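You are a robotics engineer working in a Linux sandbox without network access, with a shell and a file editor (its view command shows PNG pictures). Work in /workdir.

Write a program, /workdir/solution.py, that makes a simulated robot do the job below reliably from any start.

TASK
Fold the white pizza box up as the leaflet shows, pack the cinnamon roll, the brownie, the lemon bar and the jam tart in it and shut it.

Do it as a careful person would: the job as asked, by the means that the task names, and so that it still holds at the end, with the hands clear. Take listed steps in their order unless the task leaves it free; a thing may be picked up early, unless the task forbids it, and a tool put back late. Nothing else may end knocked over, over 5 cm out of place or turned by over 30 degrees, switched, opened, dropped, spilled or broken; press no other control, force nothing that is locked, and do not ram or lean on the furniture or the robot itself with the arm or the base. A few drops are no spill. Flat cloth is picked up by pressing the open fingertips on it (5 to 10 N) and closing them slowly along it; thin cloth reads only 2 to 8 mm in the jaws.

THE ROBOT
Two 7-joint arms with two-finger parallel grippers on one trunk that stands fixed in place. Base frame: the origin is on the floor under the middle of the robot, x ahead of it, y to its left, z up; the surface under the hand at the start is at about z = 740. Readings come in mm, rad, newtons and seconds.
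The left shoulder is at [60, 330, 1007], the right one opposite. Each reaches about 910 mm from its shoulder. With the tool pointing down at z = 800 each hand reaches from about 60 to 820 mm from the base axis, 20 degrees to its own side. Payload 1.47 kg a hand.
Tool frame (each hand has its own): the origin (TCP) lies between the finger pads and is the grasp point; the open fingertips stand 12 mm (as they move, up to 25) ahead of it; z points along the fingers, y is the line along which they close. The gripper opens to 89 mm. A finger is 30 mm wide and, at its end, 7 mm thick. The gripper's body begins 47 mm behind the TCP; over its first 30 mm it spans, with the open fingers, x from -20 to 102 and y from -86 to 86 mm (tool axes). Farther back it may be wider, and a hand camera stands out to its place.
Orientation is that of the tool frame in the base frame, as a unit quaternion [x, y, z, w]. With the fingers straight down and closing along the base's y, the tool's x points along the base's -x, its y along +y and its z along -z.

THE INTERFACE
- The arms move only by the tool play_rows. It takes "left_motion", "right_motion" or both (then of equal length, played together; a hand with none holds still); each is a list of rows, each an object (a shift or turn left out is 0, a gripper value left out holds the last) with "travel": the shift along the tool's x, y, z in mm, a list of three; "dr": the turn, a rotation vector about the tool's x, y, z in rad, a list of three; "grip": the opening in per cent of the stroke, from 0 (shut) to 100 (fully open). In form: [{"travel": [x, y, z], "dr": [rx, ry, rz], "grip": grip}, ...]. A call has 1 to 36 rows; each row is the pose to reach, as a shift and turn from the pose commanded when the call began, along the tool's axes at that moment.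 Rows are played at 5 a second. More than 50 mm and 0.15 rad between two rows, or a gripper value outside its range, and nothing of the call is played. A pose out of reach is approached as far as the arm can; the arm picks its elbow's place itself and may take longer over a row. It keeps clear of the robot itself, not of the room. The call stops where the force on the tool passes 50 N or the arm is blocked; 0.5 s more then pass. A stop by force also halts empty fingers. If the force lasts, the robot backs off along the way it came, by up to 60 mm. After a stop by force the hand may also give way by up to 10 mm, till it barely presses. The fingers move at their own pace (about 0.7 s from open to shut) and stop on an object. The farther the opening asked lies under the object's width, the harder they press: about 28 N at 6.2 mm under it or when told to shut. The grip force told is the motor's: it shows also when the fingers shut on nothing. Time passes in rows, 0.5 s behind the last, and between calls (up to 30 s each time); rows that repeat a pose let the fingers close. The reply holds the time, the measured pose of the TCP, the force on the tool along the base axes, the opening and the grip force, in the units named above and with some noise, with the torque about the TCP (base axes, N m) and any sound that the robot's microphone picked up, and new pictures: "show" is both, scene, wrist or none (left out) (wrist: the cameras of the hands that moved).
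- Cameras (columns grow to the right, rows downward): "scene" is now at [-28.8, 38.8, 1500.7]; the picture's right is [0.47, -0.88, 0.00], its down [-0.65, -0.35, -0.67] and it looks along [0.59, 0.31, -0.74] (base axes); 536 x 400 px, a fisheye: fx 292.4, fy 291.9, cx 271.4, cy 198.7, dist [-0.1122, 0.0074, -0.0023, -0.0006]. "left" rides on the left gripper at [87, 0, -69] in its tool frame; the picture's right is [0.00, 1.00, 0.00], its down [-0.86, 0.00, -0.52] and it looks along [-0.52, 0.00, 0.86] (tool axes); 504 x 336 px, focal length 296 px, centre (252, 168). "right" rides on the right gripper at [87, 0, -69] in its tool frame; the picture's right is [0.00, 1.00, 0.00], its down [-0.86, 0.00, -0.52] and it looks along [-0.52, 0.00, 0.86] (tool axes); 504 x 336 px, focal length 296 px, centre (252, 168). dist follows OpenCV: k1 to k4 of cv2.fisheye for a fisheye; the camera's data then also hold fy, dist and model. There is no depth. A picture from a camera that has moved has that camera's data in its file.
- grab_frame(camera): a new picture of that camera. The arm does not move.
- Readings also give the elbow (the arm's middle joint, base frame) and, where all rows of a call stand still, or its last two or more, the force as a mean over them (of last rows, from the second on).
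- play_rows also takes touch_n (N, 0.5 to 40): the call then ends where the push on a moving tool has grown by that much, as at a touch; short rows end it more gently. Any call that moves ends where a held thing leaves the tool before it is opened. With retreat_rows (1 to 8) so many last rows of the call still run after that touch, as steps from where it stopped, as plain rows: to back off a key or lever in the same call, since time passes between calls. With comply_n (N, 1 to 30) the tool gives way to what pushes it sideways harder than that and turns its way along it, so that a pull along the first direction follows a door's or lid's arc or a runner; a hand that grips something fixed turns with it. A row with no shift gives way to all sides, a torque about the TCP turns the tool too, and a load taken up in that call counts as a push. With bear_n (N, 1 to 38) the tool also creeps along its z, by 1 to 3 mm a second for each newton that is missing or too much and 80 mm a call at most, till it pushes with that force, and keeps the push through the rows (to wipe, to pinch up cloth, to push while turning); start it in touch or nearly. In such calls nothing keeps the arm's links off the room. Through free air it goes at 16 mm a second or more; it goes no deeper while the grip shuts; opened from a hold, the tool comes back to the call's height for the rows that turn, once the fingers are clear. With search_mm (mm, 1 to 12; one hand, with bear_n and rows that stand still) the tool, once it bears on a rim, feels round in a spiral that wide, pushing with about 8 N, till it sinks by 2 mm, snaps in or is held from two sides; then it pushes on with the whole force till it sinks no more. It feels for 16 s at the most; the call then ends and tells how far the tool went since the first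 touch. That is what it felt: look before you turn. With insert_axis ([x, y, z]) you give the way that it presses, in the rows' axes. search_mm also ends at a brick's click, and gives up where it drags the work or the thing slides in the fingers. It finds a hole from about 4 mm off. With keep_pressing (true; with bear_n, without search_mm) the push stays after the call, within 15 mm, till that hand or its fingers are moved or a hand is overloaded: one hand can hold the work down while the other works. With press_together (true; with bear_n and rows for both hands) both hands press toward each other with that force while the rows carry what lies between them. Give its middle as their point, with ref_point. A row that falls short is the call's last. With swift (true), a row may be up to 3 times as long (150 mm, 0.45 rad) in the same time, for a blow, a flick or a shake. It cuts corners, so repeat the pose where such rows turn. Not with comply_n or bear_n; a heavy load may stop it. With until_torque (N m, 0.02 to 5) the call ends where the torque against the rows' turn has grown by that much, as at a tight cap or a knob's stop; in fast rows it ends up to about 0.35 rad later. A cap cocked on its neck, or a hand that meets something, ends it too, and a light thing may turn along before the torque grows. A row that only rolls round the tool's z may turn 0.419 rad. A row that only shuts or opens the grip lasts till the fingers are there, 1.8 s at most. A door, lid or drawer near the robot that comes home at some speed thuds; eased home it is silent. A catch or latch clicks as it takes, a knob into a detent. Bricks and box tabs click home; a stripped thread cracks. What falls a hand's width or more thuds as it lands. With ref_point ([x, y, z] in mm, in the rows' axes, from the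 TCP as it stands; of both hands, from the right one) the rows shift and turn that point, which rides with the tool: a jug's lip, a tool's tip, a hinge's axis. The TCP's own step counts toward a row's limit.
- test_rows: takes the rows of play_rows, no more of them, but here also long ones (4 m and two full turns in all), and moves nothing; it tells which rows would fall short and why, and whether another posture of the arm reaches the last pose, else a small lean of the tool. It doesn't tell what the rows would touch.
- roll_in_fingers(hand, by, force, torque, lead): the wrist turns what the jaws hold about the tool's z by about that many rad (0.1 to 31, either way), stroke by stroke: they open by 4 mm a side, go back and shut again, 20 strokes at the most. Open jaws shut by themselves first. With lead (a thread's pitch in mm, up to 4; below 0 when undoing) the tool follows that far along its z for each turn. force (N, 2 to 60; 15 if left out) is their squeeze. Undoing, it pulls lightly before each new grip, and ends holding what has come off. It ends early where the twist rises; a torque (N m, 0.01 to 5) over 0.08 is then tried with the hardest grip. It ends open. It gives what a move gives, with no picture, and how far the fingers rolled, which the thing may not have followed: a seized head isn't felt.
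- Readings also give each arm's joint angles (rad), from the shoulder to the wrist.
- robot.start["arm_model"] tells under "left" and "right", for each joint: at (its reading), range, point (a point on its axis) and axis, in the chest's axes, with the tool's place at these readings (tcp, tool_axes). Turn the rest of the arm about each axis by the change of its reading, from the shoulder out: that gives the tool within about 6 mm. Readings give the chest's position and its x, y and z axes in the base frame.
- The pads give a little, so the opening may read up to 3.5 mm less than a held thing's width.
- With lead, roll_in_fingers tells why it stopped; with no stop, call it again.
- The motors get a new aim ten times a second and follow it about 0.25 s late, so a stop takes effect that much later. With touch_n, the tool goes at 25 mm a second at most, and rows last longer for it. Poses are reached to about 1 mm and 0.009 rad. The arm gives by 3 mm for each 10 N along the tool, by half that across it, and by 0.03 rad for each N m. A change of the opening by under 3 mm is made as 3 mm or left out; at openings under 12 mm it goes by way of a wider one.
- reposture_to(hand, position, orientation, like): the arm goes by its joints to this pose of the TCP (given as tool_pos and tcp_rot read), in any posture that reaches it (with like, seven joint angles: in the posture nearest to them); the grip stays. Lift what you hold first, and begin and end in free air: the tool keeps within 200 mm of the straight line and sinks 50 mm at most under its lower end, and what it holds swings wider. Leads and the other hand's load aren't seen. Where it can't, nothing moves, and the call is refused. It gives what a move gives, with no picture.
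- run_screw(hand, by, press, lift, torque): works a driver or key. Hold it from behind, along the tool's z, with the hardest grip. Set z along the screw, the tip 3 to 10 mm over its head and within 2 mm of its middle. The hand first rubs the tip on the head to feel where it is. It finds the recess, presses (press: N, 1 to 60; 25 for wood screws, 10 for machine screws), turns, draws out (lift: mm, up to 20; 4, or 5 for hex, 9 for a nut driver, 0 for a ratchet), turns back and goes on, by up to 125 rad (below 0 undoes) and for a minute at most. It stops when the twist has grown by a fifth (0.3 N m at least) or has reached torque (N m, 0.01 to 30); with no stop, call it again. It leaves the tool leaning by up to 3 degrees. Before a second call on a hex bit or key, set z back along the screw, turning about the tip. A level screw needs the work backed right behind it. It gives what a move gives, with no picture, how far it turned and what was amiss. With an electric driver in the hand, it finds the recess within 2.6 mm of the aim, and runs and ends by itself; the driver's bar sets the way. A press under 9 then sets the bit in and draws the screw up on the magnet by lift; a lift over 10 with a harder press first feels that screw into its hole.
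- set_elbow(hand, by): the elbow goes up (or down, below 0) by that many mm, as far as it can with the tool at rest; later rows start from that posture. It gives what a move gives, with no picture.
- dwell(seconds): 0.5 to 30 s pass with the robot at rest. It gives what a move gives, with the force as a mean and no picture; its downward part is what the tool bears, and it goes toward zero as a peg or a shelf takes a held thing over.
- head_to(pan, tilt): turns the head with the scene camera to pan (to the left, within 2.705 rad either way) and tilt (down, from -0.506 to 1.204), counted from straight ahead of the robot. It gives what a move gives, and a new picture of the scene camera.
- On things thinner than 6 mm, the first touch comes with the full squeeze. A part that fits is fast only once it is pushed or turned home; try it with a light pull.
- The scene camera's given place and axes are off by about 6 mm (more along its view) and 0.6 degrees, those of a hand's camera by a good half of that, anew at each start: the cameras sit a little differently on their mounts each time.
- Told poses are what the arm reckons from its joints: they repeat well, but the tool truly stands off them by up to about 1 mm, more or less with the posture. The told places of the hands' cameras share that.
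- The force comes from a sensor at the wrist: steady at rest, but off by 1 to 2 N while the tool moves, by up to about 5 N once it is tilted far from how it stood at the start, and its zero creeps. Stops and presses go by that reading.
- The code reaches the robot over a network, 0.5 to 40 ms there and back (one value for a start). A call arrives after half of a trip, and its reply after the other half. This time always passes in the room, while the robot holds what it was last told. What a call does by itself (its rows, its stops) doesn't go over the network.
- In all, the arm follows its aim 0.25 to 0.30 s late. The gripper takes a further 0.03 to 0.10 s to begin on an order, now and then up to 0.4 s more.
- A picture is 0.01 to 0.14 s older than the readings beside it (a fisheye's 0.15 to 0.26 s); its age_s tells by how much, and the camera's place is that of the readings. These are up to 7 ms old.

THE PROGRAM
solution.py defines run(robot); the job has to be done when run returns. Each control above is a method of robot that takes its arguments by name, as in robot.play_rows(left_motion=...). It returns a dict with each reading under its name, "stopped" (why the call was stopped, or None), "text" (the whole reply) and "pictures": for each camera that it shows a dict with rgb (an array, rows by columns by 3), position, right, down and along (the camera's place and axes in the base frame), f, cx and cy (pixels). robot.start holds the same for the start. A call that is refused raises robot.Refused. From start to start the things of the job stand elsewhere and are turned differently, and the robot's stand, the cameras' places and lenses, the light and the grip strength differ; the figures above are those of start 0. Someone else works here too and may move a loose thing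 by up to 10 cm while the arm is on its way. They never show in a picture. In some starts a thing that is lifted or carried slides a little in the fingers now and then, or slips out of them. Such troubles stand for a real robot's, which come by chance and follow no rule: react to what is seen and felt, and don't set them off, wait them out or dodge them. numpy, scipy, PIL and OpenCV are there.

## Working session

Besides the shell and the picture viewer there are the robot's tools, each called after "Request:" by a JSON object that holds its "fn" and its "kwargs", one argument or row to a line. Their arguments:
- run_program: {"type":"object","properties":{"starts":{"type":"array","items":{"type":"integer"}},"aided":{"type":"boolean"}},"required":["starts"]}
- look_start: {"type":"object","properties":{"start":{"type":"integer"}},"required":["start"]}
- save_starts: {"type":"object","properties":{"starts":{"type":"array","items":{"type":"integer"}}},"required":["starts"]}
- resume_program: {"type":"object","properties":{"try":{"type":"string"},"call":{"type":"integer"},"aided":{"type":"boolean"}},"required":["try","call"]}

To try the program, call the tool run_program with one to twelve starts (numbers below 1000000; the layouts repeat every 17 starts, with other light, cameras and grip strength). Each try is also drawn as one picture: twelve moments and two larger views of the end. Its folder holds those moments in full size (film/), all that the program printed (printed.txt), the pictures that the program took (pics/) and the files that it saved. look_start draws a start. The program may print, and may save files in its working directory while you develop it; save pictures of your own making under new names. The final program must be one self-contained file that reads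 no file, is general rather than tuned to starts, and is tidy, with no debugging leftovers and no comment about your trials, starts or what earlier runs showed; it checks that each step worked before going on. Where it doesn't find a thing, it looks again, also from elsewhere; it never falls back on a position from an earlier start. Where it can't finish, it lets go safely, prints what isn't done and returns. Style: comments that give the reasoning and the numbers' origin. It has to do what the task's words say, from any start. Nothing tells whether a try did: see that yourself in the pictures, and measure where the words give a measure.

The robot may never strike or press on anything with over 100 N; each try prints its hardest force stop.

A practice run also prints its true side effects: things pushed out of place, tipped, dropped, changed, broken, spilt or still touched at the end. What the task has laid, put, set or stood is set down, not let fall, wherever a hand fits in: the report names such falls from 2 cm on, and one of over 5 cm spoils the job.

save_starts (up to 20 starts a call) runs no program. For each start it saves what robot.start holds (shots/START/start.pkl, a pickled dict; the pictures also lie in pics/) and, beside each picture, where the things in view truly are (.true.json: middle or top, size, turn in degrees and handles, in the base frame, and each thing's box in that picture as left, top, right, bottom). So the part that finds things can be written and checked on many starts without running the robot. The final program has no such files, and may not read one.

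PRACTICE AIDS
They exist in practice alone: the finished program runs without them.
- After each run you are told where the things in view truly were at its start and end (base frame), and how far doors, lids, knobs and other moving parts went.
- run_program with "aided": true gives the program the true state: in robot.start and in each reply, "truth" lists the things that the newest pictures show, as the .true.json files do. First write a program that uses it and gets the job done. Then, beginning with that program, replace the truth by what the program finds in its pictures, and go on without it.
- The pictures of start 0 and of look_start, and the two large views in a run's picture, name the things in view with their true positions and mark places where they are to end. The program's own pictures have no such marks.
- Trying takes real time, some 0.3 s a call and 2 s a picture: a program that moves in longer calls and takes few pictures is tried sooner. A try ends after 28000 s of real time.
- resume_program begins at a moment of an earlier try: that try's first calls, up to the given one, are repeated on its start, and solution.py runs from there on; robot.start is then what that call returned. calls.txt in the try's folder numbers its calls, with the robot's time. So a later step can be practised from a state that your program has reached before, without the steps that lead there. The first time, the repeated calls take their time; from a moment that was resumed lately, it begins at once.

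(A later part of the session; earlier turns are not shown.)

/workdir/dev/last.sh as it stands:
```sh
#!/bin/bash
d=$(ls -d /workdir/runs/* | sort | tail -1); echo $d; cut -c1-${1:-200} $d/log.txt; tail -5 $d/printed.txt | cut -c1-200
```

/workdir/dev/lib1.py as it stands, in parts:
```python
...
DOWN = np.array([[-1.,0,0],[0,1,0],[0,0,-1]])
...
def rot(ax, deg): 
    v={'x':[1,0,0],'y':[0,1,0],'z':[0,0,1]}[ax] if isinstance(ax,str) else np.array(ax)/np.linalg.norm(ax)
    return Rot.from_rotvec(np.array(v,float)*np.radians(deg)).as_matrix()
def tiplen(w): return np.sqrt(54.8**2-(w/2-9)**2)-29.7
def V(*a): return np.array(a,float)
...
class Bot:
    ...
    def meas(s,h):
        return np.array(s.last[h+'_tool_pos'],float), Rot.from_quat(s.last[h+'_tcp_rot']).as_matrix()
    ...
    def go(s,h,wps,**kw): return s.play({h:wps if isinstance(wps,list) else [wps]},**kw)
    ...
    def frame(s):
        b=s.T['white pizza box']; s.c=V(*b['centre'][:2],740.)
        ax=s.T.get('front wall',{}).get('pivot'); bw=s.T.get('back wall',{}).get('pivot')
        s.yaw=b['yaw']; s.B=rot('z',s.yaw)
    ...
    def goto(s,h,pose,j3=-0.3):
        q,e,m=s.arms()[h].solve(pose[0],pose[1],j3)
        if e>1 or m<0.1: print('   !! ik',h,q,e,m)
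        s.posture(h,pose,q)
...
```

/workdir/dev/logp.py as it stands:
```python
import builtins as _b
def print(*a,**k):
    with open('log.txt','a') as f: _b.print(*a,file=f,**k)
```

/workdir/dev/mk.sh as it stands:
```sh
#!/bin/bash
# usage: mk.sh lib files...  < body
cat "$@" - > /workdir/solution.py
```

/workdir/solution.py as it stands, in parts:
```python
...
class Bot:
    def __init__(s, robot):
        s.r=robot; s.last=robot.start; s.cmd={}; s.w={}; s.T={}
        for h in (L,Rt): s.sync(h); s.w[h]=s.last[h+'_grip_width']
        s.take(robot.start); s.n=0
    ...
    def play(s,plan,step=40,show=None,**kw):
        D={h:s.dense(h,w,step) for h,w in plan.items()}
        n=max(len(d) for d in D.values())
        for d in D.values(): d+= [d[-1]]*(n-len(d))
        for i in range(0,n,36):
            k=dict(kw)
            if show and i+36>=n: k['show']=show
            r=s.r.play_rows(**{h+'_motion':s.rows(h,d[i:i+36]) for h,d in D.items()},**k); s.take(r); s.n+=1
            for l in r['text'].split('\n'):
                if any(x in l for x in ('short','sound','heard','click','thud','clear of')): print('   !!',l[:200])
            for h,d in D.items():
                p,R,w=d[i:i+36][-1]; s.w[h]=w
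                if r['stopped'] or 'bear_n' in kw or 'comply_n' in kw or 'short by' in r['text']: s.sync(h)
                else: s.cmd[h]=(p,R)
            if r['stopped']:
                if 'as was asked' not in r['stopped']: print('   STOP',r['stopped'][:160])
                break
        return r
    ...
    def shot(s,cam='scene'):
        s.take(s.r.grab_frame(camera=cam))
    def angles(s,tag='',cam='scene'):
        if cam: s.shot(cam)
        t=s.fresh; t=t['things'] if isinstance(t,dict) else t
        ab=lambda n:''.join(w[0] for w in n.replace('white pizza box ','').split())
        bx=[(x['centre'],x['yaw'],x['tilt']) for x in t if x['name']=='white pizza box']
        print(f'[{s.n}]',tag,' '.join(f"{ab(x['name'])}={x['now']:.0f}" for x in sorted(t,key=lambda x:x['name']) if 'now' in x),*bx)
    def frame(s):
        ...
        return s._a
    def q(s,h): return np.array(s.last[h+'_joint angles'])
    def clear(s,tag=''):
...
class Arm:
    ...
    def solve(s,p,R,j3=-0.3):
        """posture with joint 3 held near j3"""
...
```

Request:
{"fn": "run_program", "kwargs": {
  "starts": [2],
  "aided": true
}}

```text
start 2: the program ran to its end; ended at 43 s after 32 calls; force stops 0; side effects: bakebox is still touched; picture: runs/012_start2/film.png
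truly, at the start (base frame, mm): white pizza box middle [435.0, 121.0, 741.0], turned 8.0 degrees; cinnamon roll middle [687.0, -223.0, 758.0], turned -152.0 degrees; white pizza box inside top [434.0, 122.0, 743.0], turned 8.0 degrees; brownie middle [582.0, -182.0, 755.0], turned -147.0 degrees; lemon bar middle [646.0, -148.0, 755.0], turned -156.0 degrees; jam tart middle [623.0, -257.0, 754.0], turned -152.0 degrees; white pizza box front wall middle [450.0, 12.0, 741.0], turned to -0.0 degrees (shut 90.0, open 0.0); white pizza box right side middle [539.0, 135.0, 741.0], turned to 0.0 degrees (shut 90.0, open 0.0); white pizza box wall top middle [453.0, -15.0, 741.0], turned to -0.0 degrees (shut 90.0, open 0.0); white pizza box right front ear middle [554.0, 24.0, 741.0], turned to -0.0 degrees (shut 90.0, open 0.0); white pizza box left side middle [330.0, 106.0, 741.0], turned to 0.0 degrees (shut 90.0, open 0.0); white pizza box inner wall middle [457.0, -41.0, 741.0], turned to 0.0 degrees (shut 90.0, open 0.0); white pizza box left front ear middle [346.0, -5.0, 741.0], turned to -0.0 degrees (shut 90.0, open 0.0); white pizza box back wall middle [420.0, 230.0, 741.0], turned to -0.0 degrees (shut 90.0, open 0.0); white pizza box right back ear middle [524.0, 244.0, 741.0], turned to 0.0 degrees (shut 90.0, open 0.0); white pizza box left back ear middle [316.0, 215.0, 741.0], turned to 0.0 degrees (shut 90.0, open 0.0)
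truly, at the end (base frame, mm): white pizza box middle [445.0, 122.0, 741.0], turned 9.0 degrees; cinnamon roll middle [687.0, -223.0, 758.0], turned -152.0 degrees; white pizza box inside top [445.0, 124.0, 743.0], turned 9.0 degrees; brownie middle [582.0, -182.0, 755.0], turned -147.0 degrees; lemon bar middle [646.0, -148.0, 755.0], turned -156.0 degrees; jam tart middle [623.0, -257.0, 754.0], turned -152.0 degrees; white pizza box left side middle [341.0, 106.0, 742.0], turned to 0.6 degrees (shut 90.0, open 0.0); white pizza box right side middle [549.0, 138.0, 742.0], turned to 0.0 degrees (shut 90.0, open 0.0); white pizza box left back ear middle [325.0, 214.0, 742.0], turned to 0.0 degrees (shut 90.0, open 0.0); white pizza box front wall middle [462.0, 13.0, 741.0], turned to 0.0 degrees (shut 90.0, open 0.0); white pizza box back wall middle [428.0, 231.0, 741.0], turned to -0.0 degrees (shut 90.0, open 0.0); white pizza box left front ear middle [358.0, -5.0, 742.0], turned to 0.0 degrees (shut 90.0, open 0.0); white pizza box right back ear middle [532.0, 246.0, 742.0], turned to 0.0 degrees (shut 90.0, open 0.0); white pizza box right front ear middle [566.0, 27.0, 742.0], turned to 0.0 degrees (shut 90.0, open 0.0); white pizza box wall top middle [466.0, -14.0, 742.0], turned to 0.0 degrees (shut 90.0, open 0.0); white pizza box inner wall middle [470.0, -40.0, 742.0], turned to 0.0 degrees (shut 90.0, open 0.0)
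truly, parts that move: white pizza box front wall turns from 90 (shut) to 0 (open) degrees: -0 at the start, -0 to -0 on the way, 0 at the end; white pizza box right side turns from 90 (shut) to 0 (open) degrees: 0 at the start, 0 to 0 on the way, 0 at the end; white pizza box wall top turns from 90 (shut) to 0 (open) degrees: -0 at the start, -0 to -0 on the way, 0 at the end; white pizza box right front ear turns from 90 (shut) to 0 (open) degrees: -0 at the start, -0 to -0 on the way, 0 at the end; white pizza box left side turns from 90 (shut) to 0 (open) degrees: 0 at the start, 0 to 0.6 on the way, 0.6 at the end; white pizza box inner wall turns from 90 (shut) to 0 (open) degrees: 0 at the start, 0 to 0 on the way, 0 at the end; white pizza box left front ear turns from 90 (shut) to 0 (open) degrees: -0 at the start, -0 to -0 on the way, 0 at the end; white pizza box back wall turns from 90 (shut) to 0 (open) degrees: -0 at the start, -0 to -0 on the way, -0 at the end
```

```bash
cd /workdir; dev/last.sh
```

```text
/workdir/runs/012_start2
   !! right hand out of reach, approached as far as the arm can: row 4 (row 4: the arm would meet the robot's body; short by 9.0 mm and 0.0 rad)
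   !! right hand out of reach, approached as far as the arm can: row 4 (row 4: the arm would meet the robot's body; short by 6.0 mm and 0.0 rad)
-90 3 [140.4  20.  770. ] [-0.3, -0.1, 0.0]
   !! right hand out of reach, approached as far as the arm can: row 1 (row 1: the arm would meet the robot's body; short by 16.0 mm and 0.0 rad)
   !! right hand out of reach, approached as far as the arm can: row 2 (row 2: the arm would meet the robot's body; short by 6.0 mm and 0.0 rad)
-90 8 [140.4  20.1 770. ] [-0.2, 0.0, 0.0]
   !! right hand out of reach, approached as far as the arm can: row 1 (row 1: the arm would meet the robot's body; short by 21.0 mm and 0.0 rad)
   !! right hand out of reach, approached as far as the arm can: row 2 (row 2: the arm would meet the robot's body; short by 6.0 mm and 0.0 rad)
-90 15 [140.4  20.1 770. ] [0.0, 0.1, -0.1]
   !! right hand out of reach, approached as far as the arm can: row 1 (row 1: the arm would meet the robot's body; short by 29.0 mm and 0.0 rad)
   !! right hand out of reach, approached as far as the arm can: row 2 (row 2: the arm would meet the robot's body; short by 6.0 mm and 0.0 rad)
-90 25 [140.4  20.1 770. ] [-0.1, -0.1, 0.1]
   !! right hand out of reach, approached as far as the arm can: row 1 (row 1: the arm would meet the robot's body; short by 38.0 mm and 0.0 rad)
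   !! right hand out of reach, approached as far as the arm can: row 2 (row 2: the arm would meet the robot's body; short by 6.0 mm and 0.0 rad)
-90 35 [140.4  20.1 770. ] [-0.1, 0.0, 0.1]
   !! right hand out of reach, approached as far as the arm can: row 1 (row 1: the arm would meet the robot's body; short by 22.0 mm and 0.0 rad)
    hold l [44.9 -0.5  5.1] -> [46.3 -0.3  4.6] [-2.4  1.9 10.4]
    gap  49 [ 402.1  163.3 1082.1] [ 0.6  0.4 -0.2  2.1  0.2  0.7  0.4] [ 1.3  0.4 -0.2  2.2  0.1  0.6 -2.3]
    bear [-136.1    0.4    1.2] [ 0.1 -1.2  3. ]
    edge [-135.4    0.7    1.5] [-0.2 -1.2  2.8]
    push [-129.1    1.3    1.2] [-3.  -0.2  5.2]
    up [-120.9   -0.1    3.5] [-1.2 -0.   0. ]
    up [-112.2    0.2    8.2] [0.2 0.1 0. ]
    up [-99.8  -0.1  11.8] [0.2 0.1 0.1]
    up [-86.8   0.5  15.9] [-0.1  0.   0.1]
[28] lifted bw=-0 fw=0 iw=0 lbe=0 lfe=0 ls=1 rbe=0 rfe=0 rs=0 wt=0 ([445.0, 122.0, 741.0], 9.0, 0)
[29] released bw=-0 fw=0 iw=0 lbe=0 lfe=0 ls=1 rbe=0 rfe=0 rs=0 wt=0 ([445.0, 122.0, 741.0], 9.0, 0)
     l tip [46.4 -0.4  4.9] F [0.  0.1 1.4] w 49.6
```

```bash
cd /workdir; dev/mk.sh dev/logp.py dev/lib1.py dev/kin.py <<'E'
def run(robot):
    b=Bot(robot); b.frame(); P=b.P
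    F=Rt
    def at(x,z,psi,w=0):
        R=rot('z',psi)@DOWN; return (V(x,-150,740+z+tiplen(w)),R,w)
    for psi,ds in ((-90,(2,4,8,12,18,26,34,42)),(0,(2,4,8,20,40))):
        b.goto(F,at(330,120,psi))
        x=280
        b.go(F,at(x,60,psi))
        for d in ds:
            b.go(F,[at(x,-d+2,psi),at(x,-d,psi)]); b.go(F,at(330,-d,psi),touch_n=2,step=2.5); print(psi,d,b.meas(F)[0],b.last[F+'_force'])
            x=b.meas(F)[0][0]-9
        b.go(F,[at(x,-d,psi),at(x,80,psi)])
E
```

```text
(no output)
```

Request:
{"fn": "run_program", "kwargs": {
  "starts": [6],
  "aided": true
}}

```text
start 6: the program ran to its end; ended at 52 s after 32 calls; force stops 0; side effects: none; picture: runs/013_start6/film.png
truly, at the start (base frame, mm): white pizza box middle [481.0, 61.0, 741.0], turned 5.0 degrees; cinnamon roll middle [597.0, -190.0, 758.0], turned -67.0 degrees; white pizza box inside top [481.0, 62.0, 743.0], turned 5.0 degrees; brownie middle [545.0, -290.0, 755.0], turned -62.0 degrees; lemon bar middle [517.0, -224.0, 755.0], turned -71.0 degrees; jam tart middle [624.0, -257.0, 754.0], turned -67.0 degrees; white pizza box back wall middle [471.0, 171.0, 741.0], turned to -0.0 degrees (shut 90.0, open 0.0); white pizza box left side middle [377.0, 51.0, 741.0], turned to 0.0 degrees (shut 90.0, open 0.0); white pizza box left back ear middle [367.0, 160.0, 741.0], turned to 0.0 degrees (shut 90.0, open 0.0); white pizza box right side middle [586.0, 70.0, 741.0], turned to 0.0 degrees (shut 90.0, open 0.0); white pizza box front wall middle [491.0, -49.0, 741.0], turned to -0.0 degrees (shut 90.0, open 0.0); white pizza box right back ear middle [576.0, 179.0, 741.0], turned to 0.0 degrees (shut 90.0, open 0.0); white pizza box left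 front ear middle [387.0, -61.0, 741.0], turned to -0.0 degrees (shut 90.0, open 0.0); white pizza box wall top middle [494.0, -76.0, 741.0], turned to -0.0 degrees (shut 90.0, open 0.0); white pizza box lid middle [462.0, 275.0, 741.0], turned to 0.0 degrees (shut 90.0, open 0.0); white pizza box right front ear middle [596.0, -42.0, 741.0], turned to -0.0 degrees (shut 90.0, open 0.0)
truly, at the end (base frame, mm): white pizza box middle [481.0, 61.0, 741.0], turned 5.0 degrees; cinnamon roll middle [597.0, -190.0, 758.0], turned -67.0 degrees; white pizza box inside top [481.0, 62.0, 743.0], turned 5.0 degrees; lemon bar middle [517.0, -224.0, 755.0], turned -71.0 degrees; jam tart middle [624.0, -257.0, 754.0], turned -67.0 degrees; white pizza box left front ear middle [387.0, -61.0, 741.0], turned to -0.0 degrees (shut 90.0, open 0.0); white pizza box inner wall middle [496.0, -102.0, 741.0], turned to 0.0 degrees (shut 90.0, open 0.0); white pizza box wall top middle [494.0, -76.0, 741.0], turned to -0.0 degrees (shut 90.0, open 0.0); white pizza box front wall middle [491.0, -49.0, 741.0], turned to -0.0 degrees (shut 90.0, open 0.0); white pizza box left side middle [377.0, 51.0, 741.0], turned to 0.0 degrees (shut 90.0, open 0.0); white pizza box back wall middle [471.0, 171.0, 741.0], turned to -0.0 degrees (shut 90.0, open 0.0); white pizza box left back ear middle [367.0, 160.0, 741.0], turned to 0.0 degrees (shut 90.0, open 0.0); white pizza box right side middle [586.0, 70.0, 741.0], turned to 0.0 degrees (shut 90.0, open 0.0); white pizza box right back ear middle [576.0, 179.0, 741.0], turned to 0.0 degrees (shut 90.0, open 0.0); white pizza box lid middle [462.0, 275.0, 741.0], turned to 0.0 degrees (shut 90.0, open 0.0); baking tin middle [571.0,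 -240.0, 744.0], turned -67.0 degrees
truly, parts that move: white pizza box back wall turns from 90 (shut) to 0 (open) degrees: -0 at the start, -0 to -0 on the way, -0 at the end; white pizza box left side turns from 90 (shut) to 0 (open) degrees: 0 at the start, 0 to 0 on the way, 0 at the end; white pizza box left back ear turns from 90 (shut) to 0 (open) degrees: 0 at the start, 0 to 0 on the way, 0 at the end; white pizza box right side turns from 90 (shut) to 0 (open) degrees: 0 at the start, 0 to 0 on the way, 0 at the end; white pizza box front wall turns from 90 (shut) to 0 (open) degrees: -0 at the start, -0 to -0 on the way, -0 at the end; white pizza box right back ear turns from 90 (shut) to 0 (open) degrees: 0 at the start, 0 to 0 on the way, 0 at the end; white pizza box left front ear turns from 90 (shut) to 0 (open) degrees: -0 at the start, -0 to -0 on the way, -0 at the end; white pizza box wall top turns from 90 (shut) to 0 (open) degrees: -0 at the start, -0 to -0 on the way, -0 at the end
```

```bash
cd /workdir; dev/last.sh
```

```text
/workdir/runs/013_start6
-90 2 [ 323.5 -150.2  762.1] [-0.9, -0.3, -0.1]
-90 4 [ 323.6 -150.3  760.5] [-0.4, -0.4, -0.7]
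-90 8 [ 316.8 -149.8  756. ] [-0.3, -0.2, 0.1]
-90 12 [ 317.  -149.4  752.8] [-0.6, -0.1, -0.5]
-90 18 [ 316.7 -150.3  746.4] [-0.6, -0.7, -0.4]
-90 26 [ 316.7 -149.6  738.4] [-0.6, -0.2, -0.4]
-90 34 [ 316.7 -150.7  730.1] [-0.2, -0.4, 0.1]
-90 42 [ 315.5 -149.6  723. ] [0.0, -0.3, -0.7]
0 2 [ 314.9 -150.   762. ] [-0.6, -0.1, -0.1]
0 4 [ 314.8 -149.9  760.3] [-0.2, -0.2, -0.4]
0 8 [ 315.  -150.   757.3] [-0.9, -0.8, -0.4]
0 20 [ 315.  -150.1  743.7] [-0.4, -0.5, -0.3]
0 40 [ 314.  -149.7  724.6] [-0.6, -0.6, -0.1]
```

```bash
cd /workdir; mkdir -p parts; cat > parts/10_geom.py <<'E'
import cv2
import numpy as np
from scipy import ndimage
from scipy.optimize import least_squares
from scipy.spatial.transform import Rotation

LEFT, RIGHT = "left", "right"
UP = np.array([0.0, 0.0, 1.0])
DOWN = np.diag([-1.0, 1.0, -1.0])  # tool axes with the fingers down and the camera toward the robot
STROKE = 88.9                      # the gripper's full opening


class Trouble(Exception):
    """A step did not work out."""


def vec(*a):
    return np.array(a, float)


def sind(a):
    return np.sin(np.radians(a))


def cosd(a):
    return np.cos(np.radians(a))


def wrap(a):
    return (a + 180.0) % 360.0 - 180.0


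def turn(axis, degrees):
    """Rotation matrix about an axis."""
    x, y, z = np.asarray(axis, float) / np.linalg.norm(axis)
    k = np.array([[0, -z, y], [z, 0, -x], [-y, x, 0]])
    return np.eye(3) + sind(degrees) * k + (1 - cosd(degrees)) * k @ k


def finger_reach(width):
    """How far the fingertips stand ahead of the TCP: they ride on 54.8 mm parallel links."""
    return np.sqrt(54.8 ** 2 - (width / 2 - 9) ** 2) - 29.7


class Frame:
    """A frame that lies on the table: origin and turn about the vertical."""

    def __init__(self, x, y, z, yaw):
        self.origin, self.yaw, self.axes = vec(x, y, z), float(yaw), turn(UP, yaw)

    def world(self, p):
        return np.asarray(p, float) @ self.axes.T + self.origin

    def local(self, p):
        return (np.asarray(p, float) - self.origin) @ self.axes

    def sub(self, x, y, yaw):
        return Frame(*self.world((x, y, 0)), self.yaw + yaw)

    def pose(self, tip, spin, width=0.0, lean=(0, 0), side=0.0):
        """Hand pose (TCP, axes, opening) with the fingertips' middle at `tip`.

        The hand is spun by `spin` degrees from DOWN and leans toward +x, +y by `lean` degrees.
        With `side`, the point placed at `tip` lies that far along the closing line instead."""
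        tilt = np.hypot(*lean)
        axes = self.axes @ (turn((-lean[1], lean[0], 0), tilt) if tilt else np.eye(3)) @ turn(UP, spin) @ DOWN
        return self.world(tip) - axes @ vec(0, side, finger_reach(width)), axes, width
E
cat > parts/20_motion.py <<'E'


# ---------------------------------------------------------------- the arms

class Arm:
    """One arm's kinematics, from the model that the robot gives at the start."""

    def __init__(self, start, hand):
        model = start["arm_model"][hand]
        chest, at = np.array(start["chest axes"]).T, np.array(start["chest position"])
        self.mirror = 1 if hand == RIGHT else -1
        self.zero, self.limits = np.array(model["at"]), np.array(model["range"])
        self.points = np.array(model["point"]) @ chest.T + at
        self.joint_axes = np.array(model["axis"]) @ chest.T
        self.tcp = chest @ model["tcp"] + at
        self.tool = Rotation.from_matrix(chest @ np.array(model["tool_axes"]).T).as_matrix()

    def forward(self, q):
        rot, shift, points, axes = np.eye(3), np.zeros(3), [], []
        for point, axis, angle in zip(self.points, self.joint_axes, np.degrees(q - self.zero)):
            points.append(rot @ point + shift)
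            axes.append(rot @ axis)
            step = turn(axis, angle)
            shift, rot = shift + rot @ (point - step @ point), rot @ step
        return rot @ self.tcp + shift, rot @ self.tool, np.array(points), np.array(axes)

    def posture(self, pose, swivel=-0.3):
        """Joint angles for a pose with the elbow up and a little out, or None if out of reach."""
        place, axes = pose[:2]
        bearing = self.mirror * np.arctan2(*(place - self.points[0])[1::-1])
        spin = np.arctan2(-axes[0, 1], axes[1, 1]) * self.mirror
        for twist in (swivel, swivel + 0.5, swivel - 0.5):
            q = vec(bearing - twist, 0.4, twist, 1.7, 0, 1.2, bearing - spin - np.pi)
            for _ in range(60):
                at, rot, points, joint_axes = self.forward(q)
                error = np.r_[(place - at) / 300, Rotation.from_matrix(axes @ rot.T).as_rotvec()]
                if np.abs(error).max() < 1e-3:
                    break
                jac = np.vstack([np.cross(joint_axes, at - points).T / 300, joint_axes.T]) * (1, 1, .2, 1, 1, 1, 1)
                step = jac.T @ np.linalg.solve(jac @ jac.T + 1e-3 * np.eye(6), error) * (1, 1, .2, 1, 1, 1, 1)
                q += step * min(1.0, 0.3 / np.abs(step).max())
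            q[6] = np.radians(wrap(np.degrees(q[6])))
            if np.abs(error).max() < 2e-3 and min((q - self.limits[:, 0]).min(), (self.limits[:, 1] - q).min()) > 0.12:
                return q
        return None


class Hands:
    """Moves the hands along absolute poses, and keeps the newest readings."""

    def __init__(self, robot):
        self.robot, self.reading = robot, dict(robot.start)
        self.arm = {h: Arm(robot.start, h) for h in (LEFT, RIGHT)}
        self.asked = {h: robot.start[h + "_grip_width"] for h in (LEFT, RIGHT)}

    def call(self, name, **args):
        reply = getattr(self.robot, name)(**args)
        self.reading.update(reply)
        return reply

    def pose(self, hand, shift=(0, 0, 0), width=None):
        axes = Rotation.from_quat(self.reading[hand + "_tcp_rot"]).as_matrix()
        return vec(*self.reading[hand + "_tool_pos"]) + shift, axes, self.asked[hand] if width is None else width

    def opening(self, hand):
        return self.reading[hand + "_grip_width"]

    def tip(self, hand, side=0.0):
        place, axes, _ = self.pose(hand)
        return place + axes @ vec(0, side, finger_reach(self.opening(hand)))

    def force(self, hand):
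        return vec(*self.reading[hand + "_force"])

    def move_both(self, paths, speed=200.0, push=None, **options):
        """Play each hand's list of poses together. `push` is (newtons, direction) to bear with."""
        starts = {h: self.pose(h) for h in paths}
        dense = {h: [] for h in paths}
        last = dict(starts)
        for targets in zip(*paths.values()):
            legs = {h: (last[h], t, Rotation.from_matrix(last[h][1].T @ t[1]).as_rotvec()) for h, t in zip(paths, targets)}
            # five rows a second, each within the 50 mm and 0.15 rad that a row may take
            count = int(np.ceil(max(max(np.linalg.norm(b[0] - a[0]) / min(speed / 5, 45), np.linalg.norm(r) / 0.13, 1)
                                    for a, b, r in legs.values())))
            for h, (a, b, r) in legs.items():
                for t in np.arange(1, count + 1) / count:
                    dense[h].append((a[0] + (b[0] - a[0]) * t, a[1] @ Rotation.from_rotvec(r * t).as_matrix(),
                                     a[2] + (b[2] - a[2]) * t))
                last[h] = b
        total = len(dense[next(iter(paths))])
        for first in range(0, total, 36):
            args = dict(options)
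            for h, (place, axes, _) in starts.items():
                chunk = dense[h][first:first + 36]
                args[h + "_motion"] = [{"travel": (axes.T @ (p - place)).tolist(),
                                        "dr": Rotation.from_matrix(axes.T @ r).as_rotvec().tolist(),
                                        "grip": float(np.clip(100 * w / STROKE, 0, 100))} for p, r, w in chunk]
                if push:
                    args.update(bear_n=push[0], insert_axis=(axes.T @ push[1] / np.linalg.norm(push[1])).tolist())
                starts[h], self.asked[h] = chunk[-1], chunk[-1][2]
            reply = self.call("play_rows", **args)
            if reply["stopped"]:
                if "touch_n" in options and "as was asked" in reply["stopped"]:
                    return True
                raise Trouble(reply["stopped"])
        return False

    def move(self, hand, poses, speed=200.0, **options):
        """One hand along a list of poses; tells whether a touch ended the move."""
        return self.move_both({hand: poses}, speed, **options)

    def bear(self, hand, newtons, direction, seconds, keep=False):
        options = {"keep_pressing": True} if keep else {}
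        self.move(hand, [self.pose(hand)] * int(seconds * 5), push=(newtons, direction), **options)

    def wait(self, seconds):
        self.call("dwell", seconds=seconds)

    def swing(self, hand, pose, swivel=-0.3):
        """Go by the joints into a fresh posture: long runs of rows let the elbow wander."""
        joints = self.arm[hand].posture(pose, swivel)
        if joints is None:
            raise Trouble("the %s hand does not reach %s" % (hand, pose[0].round()))
        self.call("reposture_to", hand=hand, position=pose[0].tolist(),
                  orientation=Rotation.from_matrix(pose[1]).as_quat().tolist(), like=joints.tolist())
E
cat > dev/dbg.py <<'E'

# ======== development only ========
import builtins as _b, time as _t
np.set_printoptions(precision=1, suppress=True, linewidth=170)
def print(*a,**k):
    with open('log.txt','a') as f: _b.print(*a,file=f,**k)
TRUTH={}; FRESH=[]; NCALL=[0]; MINGAP=[999]
def balls(arm,q,w=0):
    p,R,P,A=arm.forward(np.array(q)); out=[]
    def cap(a,b,r):
        n=int(np.linalg.norm(b-a)/20)+2
        for t in np.linspace(0,1,n): out.append(np.r_[a+(b-a)*t,r])
    A=A/np.linalg.norm(A,axis=1)[:,None]
    f=P[4]+A[4]*((P[3]-P[4])@A[4]); d=(P[4]-f)/np.linalg.norm(P[4]-f)
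    cap(P[1],P[2],65); cap(P[3]-A[3]*55,P[3]+A[3]*55,60); cap(P[3],f+d*80,60); cap(f+d*80,P[4],50)
    cap(P[5]-A[5]*35,P[5]+A[5]*35,48); z=R[:,2]
    cap(P[6]-z*105,P[6],45)
    T=lambda *a:p+R@np.array(a,float)
    for y in (-22,0,22): cap(T(0,y,-135),T(0,y,-75),35)
    cap(T(-40,0,-110),T(-40,0,-90),22); cap(T(35,0,-120),T(87,0,-82),10); cap(T(87,0,-82),T(87,0,-82),22)
    tl=finger_reach(w)
    for sy in (-1,1):
        cap(T(0,sy*(w/2+4),tl-12),T(0,sy*(w/2+8),tl-45),15); cap(T(0,sy*(w/2+8),tl-45),T(0,sy*(w*.4+40),tl-70),14)
    return np.array(out)
def gap(a,b):
    d=np.linalg.norm(a[:,None,:3]-b[None,:,:3],axis=2)-a[:,None,3]-b[None,:,3]
    i,j=np.unravel_index(d.argmin(),d.shape); return d[i,j],a[i,:3],b[j,:3]
def take(r):
    t=r.get('truth')
    if t:
        t=t['things'] if isinstance(t,dict) else t
        FRESH[:]=t
        for x in t: TRUTH[x['name'].replace('white pizza box ','')]=x
_call=Hands.call
VERB=[False]; BOX=[None]
def _dbgcall(self,name,**args):
    import sys
    r=_call(self,name,**args); take(r)
    if name not in ('grab_frame','test_rows'): NCALL[0]+=1
    f=sys._getframe(1)
    while f.f_code.co_name in ('move_both','move','bear','wait','swing'): f=f.f_back
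    tag=f'{NCALL[0]} {f.f_code.co_name}:{f.f_lineno}'
    for l in r.get('text','').split('\n'):
        if any(x in l for x in ('short','sound','heard','click','thud','clear of','slid','left the')): print('   !!',tag,l[:200])
    if name!='grab_frame':
        rd=self.reading
        g=gap(*[balls(self.arm[h],rd[h+'_joint angles'],rd[h+'_grip_width']) for h in (LEFT,RIGHT)])
        s=''
        for h in (LEFT,RIGHT):
            if h+'_motion' in args or args.get('hand')==h:
                B=BOX[0] or Frame(0,0,0,0)
                s+=f" {h[0]} tip {B.local(self.tip(h))} F {B.axes.T@self.force(h)} w {self.opening(h)} q {np.array(rd[h+'_joint angles'])}"
        line=f"{tag} t={rd['time']:.0f} gap {g[0]:.0f}{s} {'STOP' if r.get('stopped') else ''}"
        with open('calls.log','a') as fh: fh.write(line+'\n')
        if VERB[0] or g[0]<15: print('    ',line)
    return r
Hands.call=_dbgcall
def angles(H,tag='',cam='scene'):
    if cam: H.call('grab_frame',camera=cam)
    ab=lambda n:''.join(w[0] for w in n.replace('white pizza box ','').split())
    bx=[(x['centre'],x['yaw'],x['tilt']) for x in FRESH if x['name']=='white pizza box']
    print(f"[{NCALL[0]} t={H.reading['time']:.0f}]",tag,' '.join(f"{ab(x['name'])}={x['now']:.0f}" for x in sorted(FRESH,key=lambda x:x['name']) if 'now' in x),*bx)
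PIV={'front wall':(0,-86.6),'back wall':(0,86.6),'left side':(-81.4,0),'right side':(81.4,0)}
def true_frame():
    T={x['name'].replace('white pizza box ',''):x for x in FRESH}
    P=[(PIV[n],T[n]['pivot'][:2]) for n in PIV if n in T]
    if 'white pizza box' in T: P.append(((0,0),T['white pizza box']['centre'][:2]))
    if len(P)<2: return None
    a=np.array([complex(*p[0]) for p in P]); b=np.array([complex(*p[1]) for p in P])
    th=np.angle(((b-b.mean())*np.conj(a-a.mean())).sum()); c=b.mean()-a.mean()*np.exp(1j*th)
    return Frame(c.real,c.imag,740,np.degrees(th))
E
cat > parts/50_fold.py <<'E'


class Job:
    def __init__(self, robot):
        self.hands = Hands(robot)
        self.box = None

    def hold(self, hand, at, spin, lean, newtons=22):
        H = self.hands
        pose = lambda z: self.box.pose((*at, z), spin, 50, lean)
        H.move(hand, [pose(70), pose(7)])
        H.bear(hand, newtons, -UP, 1.4, keep=True)

    def lift_edge(self, hand, crease, length, spin, push=11.0, top=50):
        """crease: frame on the crease, x pointing out along the flap"""
        H = self.hands
        out = crease.axes[:, 0]
        side = 25 * np.sign(-sind(spin))
        pad = lambda x, z, lean=6: crease.pose((x, 0, z), spin, 50, (lean, 0), side)
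        for last in (False, True):
            H.move(hand, [pad(length + 7, 20), pad(length + 6, 3)], 100)
            H.bear(hand, 2, -UP, 0.8)
            H.move(hand, [H.pose(hand, -out * 5)], 15, push=(2, -UP))
            H.bear(hand, push, -out - 0.15 * UP, 0.8)
            arc = np.linspace(0, top, 9)[1:] if last else np.linspace(0, 16, 4)[1:]
            H.move(hand, [H.pose(hand, length * (out * (cosd(a) - 1) + UP * sind(a))) for a in arc],
                   15 if last else 10, push=(0.75 * push if last else push, -out))
            if not last:
                H.move(hand, [H.pose(hand, out * 10)], 50)
        return pad

    def fold_flap(self, hand, crease, length, spin, over, seconds=6):
        H = self.hands
        pad = self.lift_edge(hand, crease, length, spin)
        r = length * 0.76
        way = [pad(r * cosd(a) + 1.3 * sind(a), 1.3 + r * sind(a) - 1.3 * cosd(a), 6 + (a - 90) * 0.3) for a in np.linspace(90, over, 5)]
        H.move(hand, way, 40)
        H.wait(seconds)
        angles(H,'held')
        H.move(hand, [way[2], pad(0, length + 12), pad(15, length + 40)], 100)

    def fold_ear(self, hand, su, sv, spin, seconds=4):
        H = self.hands
        at = lambda a, b, z=22: self.box.pose((su * (84 - a), sv * (83.3 + b), z), spin)
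        H.move(hand, [at(-30, 47, 75), at(-30, 47)])
        H.move(hand, [at(-12, 47), at(9, 38.5), at(19, 22), at(30, 16), at(38, -1)], 60)
        H.wait(seconds)
        angles(H,'held')
        H.move(hand, [at(38, 35), at(38, 40, 75)], 120)
E
cat > dev/build.sh <<'E'
#!/bin/bash
# build.sh [dbg] < extra
cd /workdir; cat parts/*.py > solution.py
if [ "$1" = dbg ]; then cat dev/dbg.py - >> solution.py; fi
python3 -m py_compile solution.py
E
chmod +x dev/build.sh; dev/build.sh dbg <<'E'
def run(robot):
    take(robot.start); J=Job(robot); H=J.hands
    def loc():
        angles(H); J.box=BOX[0]=true_frame() or J.box; return J.box
    B=true_frame(); J.box=BOX[0]=B
    # two-hand slide
    G=Frame(430,140,740,0)
    pl=lambda B,z:B.pose((0,110,z),180); pr=lambda B,z:B.pose((0,-110,z),-180)
    H.move_both({LEFT:[B.pose((0,200,220),0)],RIGHT:[B.pose((0,-200,220),0)]})
    H.swing(LEFT,pl(B,150)); H.swing(RIGHT,pr(B,150))
    H.move_both({LEFT:[pl(B,7)],RIGHT:[pr(B,7)]})
    H.move_both({h:[H.pose(h)]*5 for h in (LEFT,RIGHT)},push=(6,-UP))
    z={h:H.tip(h)[2]-740 for h in (LEFT,RIGHT)}
    H.move_both({LEFT:[pl(G,z[LEFT])],RIGHT:[pr(G,z[RIGHT])]},30,push=(6,-UP))
    H.move_both({LEFT:[pl(G,120)],RIGHT:[pr(G,120)]})
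    B=loc()
    H.move(LEFT,[B.pose((40,0,120),180,50,(8,0))]); J.hold(LEFT,(40,0),180,(8,0))
    cr=B.sub(-81.4,0,180)
    H.swing(RIGHT,cr.pose((55,60,120),-90,50,(6,0)))
    VERB[0]=True
    J.fold_flap(RIGHT,cr,47.5,-90,131); B=loc()
E
```

```text
(no output)
```

Request:
{"fn": "run_program", "kwargs": {
  "starts": [2],
  "aided": true
}}

```text
start 2: the program ran to its end; ended at 54 s after 28 calls; force stops 0; side effects: bakebox is still touched; picture: runs/014_start2/film.png
truly, at the start (base frame, mm): white pizza box middle [435.0, 121.0, 741.0], turned 8.0 degrees; cinnamon roll middle [687.0, -223.0, 758.0], turned -152.0 degrees; white pizza box inside top [434.0, 122.0, 743.0], turned 8.0 degrees; brownie middle [582.0, -182.0, 755.0], turned -147.0 degrees; lemon bar middle [646.0, -148.0, 755.0], turned -156.0 degrees; jam tart middle [623.0, -257.0, 754.0], turned -152.0 degrees; white pizza box front wall middle [450.0, 12.0, 741.0], turned to -0.0 degrees (shut 90.0, open 0.0); white pizza box right side middle [539.0, 135.0, 741.0], turned to 0.0 degrees (shut 90.0, open 0.0); white pizza box wall top middle [453.0, -15.0, 741.0], turned to -0.0 degrees (shut 90.0, open 0.0); white pizza box right front ear middle [554.0, 24.0, 741.0], turned to -0.0 degrees (shut 90.0, open 0.0); white pizza box left side middle [330.0, 106.0, 741.0], turned to 0.0 degrees (shut 90.0, open 0.0); white pizza box inner wall middle [457.0, -41.0, 741.0], turned to 0.0 degrees (shut 90.0, open 0.0); white pizza box left front ear middle [346.0, -5.0, 741.0], turned to -0.0 degrees (shut 90.0, open 0.0); white pizza box back wall middle [420.0, 230.0, 741.0], turned to -0.0 degrees (shut 90.0, open 0.0); white pizza box right back ear middle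 [524.0, 244.0, 741.0], turned to 0.0 degrees (shut 90.0, open 0.0); white pizza box left back ear middle [316.0, 215.0, 741.0], turned to 0.0 degrees (shut 90.0, open 0.0)
truly, at the end (base frame, mm): white pizza box middle [442.0, 134.0, 741.0], turned 2.0 degrees; cinnamon roll middle [687.0, -223.0, 758.0], turned -152.0 degrees; white pizza box inside top [442.0, 136.0, 743.0], turned 2.0 degrees; brownie middle [582.0, -182.0, 755.0], turned -147.0 degrees; lemon bar middle [646.0, -148.0, 755.0], turned -156.0 degrees; jam tart middle [623.0, -257.0, 754.0], turned -152.0 degrees; white pizza box right side middle [547.0, 139.0, 742.0], turned to 0.8 degrees (shut 90.0, open 0.0); white pizza box left side middle [337.0, 130.0, 743.0], turned to 4.0 degrees (shut 90.0, open 0.0); white pizza box back wall middle [437.0, 245.0, 742.0], turned to 0.1 degrees (shut 90.0, open 0.0); white pizza box front wall middle [447.0, 24.0, 742.0], turned to 0.0 degrees (shut 90.0, open 0.0); white pizza box right back ear middle [542.0, 249.0, 742.0], turned to 0.0 degrees (shut 90.0, open 0.0); white pizza box left back ear middle [333.0, 239.0, 743.0], turned to -0.0 degrees (shut 90.0, open 0.0); white pizza box right front ear middle [552.0, 27.0, 742.0], turned to 0.0 degrees (shut 90.0, open 0.0); white pizza box left front ear middle [342.0, 18.0, 743.0], turned to -0.0 degrees (shut 90.0, open 0.0); white pizza box wall top middle [448.0, -3.0, 742.0], turned to 0.0 degrees (shut 90.0, open 0.0); white pizza box inner wall middle [449.0, -29.0, 742.0], turned to -0.0 degrees (shut 90.0, open 0.0)
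truly, parts that move: white pizza box front wall turns from 90 (shut) to 0 (open) degrees: -0 at the start, -0 to -0 on the way, 0 at the end; white pizza box right side turns from 90 (shut) to 0 (open) degrees: 0 at the start, 0 to 0.8 on the way, 0.8 at the end; white pizza box wall top turns from 90 (shut) to 0 (open) degrees: -0 at the start, -0 to -0 on the way, 0 at the end; white pizza box right front ear turns from 90 (shut) to 0 (open) degrees: -0 at the start, -0 to -0 on the way, 0 at the end; white pizza box left side turns from 90 (shut) to 0 (open) degrees: 0 at the start, 0 to 9.2 on the way, 4 at the end; white pizza box inner wall turns from 90 (shut) to 0 (open) degrees: 0 at the start, 0 to 0 on the way, -0 at the end; white pizza box left front ear turns from 90 (shut) to 0 (open) degrees: -0 at the start, -0 to -0 on the way, -0 at the end; white pizza box back wall turns from 90 (shut) to 0 (open) degrees: -0 at the start, -0 to 0.1 on the way, 0.1 at the end
```

```bash
cd /workdir; dev/last.sh; head -14 $(ls -d runs/* | tail -1)/calls.log | cut -c1-220
```

```text
/workdir/runs/014_start2
[7 t=19]  bw=-0 fw=-0 iw=-0 lbe=0 lfe=0 l=0 rbe=0 rfe=0 rlw=0 wt=0 ([433.0, 136.0, 742.0], 2.0, 0)
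     8 run:329 t=20 gap 7 l tip [ 39.7  -0.9 119.4] F [ 0.2 -0.1 -0.3] w 49.9 q [ 0.6  0.2 -0.1  2.1  0.1  1.   0.4] 
     9 hold:203 t=22 gap -6 l tip [39.8  0.4  7.5] F [ 0.2 -0.  -0.3] w 49.9 q [ 0.5  0.4 -0.1  2.2  0.1  0.7  0.3] 
     10 hold:204 t=24 gap -8 l tip [41.5 -1.1  4.2] F [-7.7  3.3 21.6] w 50.9 q [ 0.5  0.4 -0.1  2.2  0.1  0.7  0.3] 
     12 lift_edge:213 t=29 gap 33 r tip [-109.1   -0.     5.6] F [ 0.1 -0.2 -0.3] w 49.6 q [ 1.3  0.5 -0.2  2.1  0.   0.6  2.6] 
     13 lift_edge:214 t=30 gap 34 r tip [-109.1    0.     4.7] F [ 0.5 -1.2  3.5] w 49.6 q [ 1.3  0.5 -0.2  2.1  0.   0.6  2.6] 
     14 lift_edge:215 t=31 gap 29 r tip [-104.9    0.9    4.6] F [-1.2  0.2  2.6] w 49.9 q [ 1.3  0.5 -0.2  2.   0.   0.6  2.6] 
     15 lift_edge:216 t=33 gap 23 r tip [-99.4   0.4   4.3] F [-7.  -0.8  6.1] w 51.1 q [ 1.3  0.5 -0.2  2.   0.   0.6  2.6] 
     16 lift_edge:218 t=35 gap 15 r tip [-92.9  -0.7  11.9] F [-9.1 -0.6 -1.8] w 51.1 q [ 1.3  0.5 -0.2  2.   0.   0.6  2.6] 
     17 lift_edge:221 t=36 gap 19 r tip [-94.7  -0.5  15.1] F [ 0.3  0.2 -0.2] w 49.6 q [ 1.3  0.5 -0.2  2.   0.   0.6  2.6] 
     18 lift_edge:213 t=37 gap 34 r tip [-110.6    0.3    5.6] F [ 0.1 -0.   0.2] w 49.6 q [ 1.3  0.5 -0.2  2.   0.   0.6  2.6] 
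     19 lift_edge:214 t=38 gap 34 r tip [-110.4    0.6    4.4] F [-0.3 -2.   4. ] w 49.9 q [ 1.3  0.5 -0.2  2.   0.   0.6  2.6] 
     20 lift_edge:215 t=39 gap 30 r tip [-106.6    1.3    4.5] F [-1.3 -0.5  3.1] w 49.9 q [ 1.3  0.5 -0.2  2.   0.   0.6  2.6] 
     21 lift_edge:216 t=41 gap 22 r tip [-96.7   1.3   4.5] F [-2.3 -1.3  4.7] w 50.4 q [ 1.3  0.5 -0.2  2.   0.   0.6  2.6] 
     22 lift_edge:218 t=44 gap -18 r tip [-63.2   0.9  39.6] F [ 0.2 -0.3  0. ] w 49.6 q [ 1.2  0.5 -0.2  1.9  0.   0.7  2.5] 
     23 fold_flap:229 t=46 gap -9 r tip [-37.3   0.4  35.5] F [-4.7 -0.7 -1.2] w 49.2 q [ 1.4  0.5 -0.4  2.  -0.2  0.5  2.7] 
     24 fold_flap:230 t=53 gap -10 
[24 t=53] held bw=0 fw=0 iw=-0 lbe=-0 lfe=-0 ls=4 rbe=0 rfe=0 rs=1 wt=0 ([442.0, 134.0, 741.0], 3.0, 0)
   !! 25 fold_flap:232 right hand out of reach, approached as far as the arm can: row 2 (row 2: the arm would meet the other arm; short by 12.0 mm and 0.052 rad)
     25 fold_flap:232 t=54 gap -9 r tip [-45.9   0.3  40.7] F [-5.4 -0.1 -0.8] w 48.8 q [ 1.3  0.5 -0.3  2.  -0.1  0.6  2.6] 
[25 t=54]  bw=0 fw=0 iw=-0 lbe=-0 lfe=-0 ls=4 rbe=0 rfe=0 rs=1 wt=0 ([442.0, 134.0, 741.0], 2.0, 0)
1 run:321 t=3 gap 286 l tip [  0.6 199.4 221. ] F [ 0.1  0.2 -0.1] w 0.0 q [ 0.3 -0.4 -0.2  2.4 -0.1  1.2 -2.9] r tip [  -0.9 -200.6  220. ] F [ 0.1 -0.2  0. ] w 0.0 q [ 1.6  0.  -1.1  2.   0.   1.2 -2.7] 
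2 run:322 t=8 gap 197 l tip [ -0.1 109.7 150.2] F [0.2 0.3 0. ] w 0.0 q [ 0.5 -0.3 -0.3  2.5 -0.1  0.9  0.5] 
3 run:322 t=13 gap 105 r tip [   0.5 -109.7  149.6] F [ 0.2 -0.1  0.1] w 0.0 q [ 1.   0.2 -0.3  1.9  0.1  1.   0.5] 
4 run:323 t=15 gap 108 l tip [  0.4 111.1   6.7] F [0.2 0.1 0.1] w 0.0 q [ 0.5  0.1 -0.2  2.6  0.1  0.4  0.4] r tip [  -1.1 -111.     6.6] F [ 0.2 -0.1  0.2] w 0.0 q [ 1.   0.5 -0.3  2.   0.2  0.6  0.5] 
5 run:324 t=16 gap 107 l tip [  0.4 111.2   2.9] F [-2.   0.9  5. ] w 0.0 q [ 0.5  0.1 -0.2  2.6  0.1  0.4  0.4] r tip [  -0.6 -110.6    4.2] F [-2.5 -1.6  6.2] w 0.0 q [ 1.   0.5 -0.2  2.   0.2  0.6  0.5] 
6 run:326 t=18 gap 105 l tip [ 13.  127.    2.7] F [-2.8 -2.   7.3] w 0.0 q [ 0.5  0.1 -0.2  2.6  0.1  0.4  0.2] r tip [-14.9 -89.9   4. ] F [ 1.4 -1.6  5. ] w 0.0 q [ 1.   0.5 -0.3  2.   0.2  0.6  0.6] 
7 run:327 t=19 gap 108 l tip [ 11.7 130.3 117.3] F [-0.1  0.2 -0.1] w 0.0 q [ 0.5 -0.2 -0.2  2.5 -0.1  0.8  0.3] r tip [-18.5 -89.3 117.6] F [0.  0.2 0. ] w 0.0 q [ 1.1  0.3 -0.3  2.   0.1  0.9  0.7] 
8 run:329 t=20 gap 7 l tip [ 39.7  -0.9 119.4] F [ 0.2 -0.1 -0.3] w 49.9 q [ 0.6  0.2 -0.1  2.1  0.1  1.   0.4] 
9 hold:203 t=22 gap -6 l tip [39.8  0.4  7.5] F [ 0.2 -0.  -0.3] w 49.9 q [ 0.5  0.4 -0.1  2.2  0.1  0.7  0.3] 
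10 hold:204 t=24 gap -8 l tip [41.5 -1.1  4.2] F [-7.7  3.3 21.6] w 50.9 q [ 0.5  0.4 -0.1  2.2  0.1  0.7  0.3] 
11 run:331 t=27 gap 52 r tip [-136.8  -60.1  119. ] F [0.1 0.1 0.1] w 0.0 q [ 1.4  0.1 -0.3  2.2 -0.1  0.8  2.7] 
12 lift_edge:213 t=29 gap 33 r tip [-109.1   -0.     5.6] F [ 0.1 -0.2 -0.3] w 49.6 q [ 1.3  0.5 -0.2  2.1  0.   0.6  2.6] 
13 lift_edge:214 t=30 gap 34 r tip [-109.1    0.     4.7] F [ 0.5 -1.2  3.5] w 49.6 q [ 1.3  0.5 -0.2  2.1  0.   0.6  2.6] 
14 lift_edge:215 t=31 gap 29 r tip [-104.9    0.9    4.6] F [-1.2  0.2  2.6] w 49.9 q [ 1.3  0.5 -0.2  2.   0.   0.6  2.6] 
```

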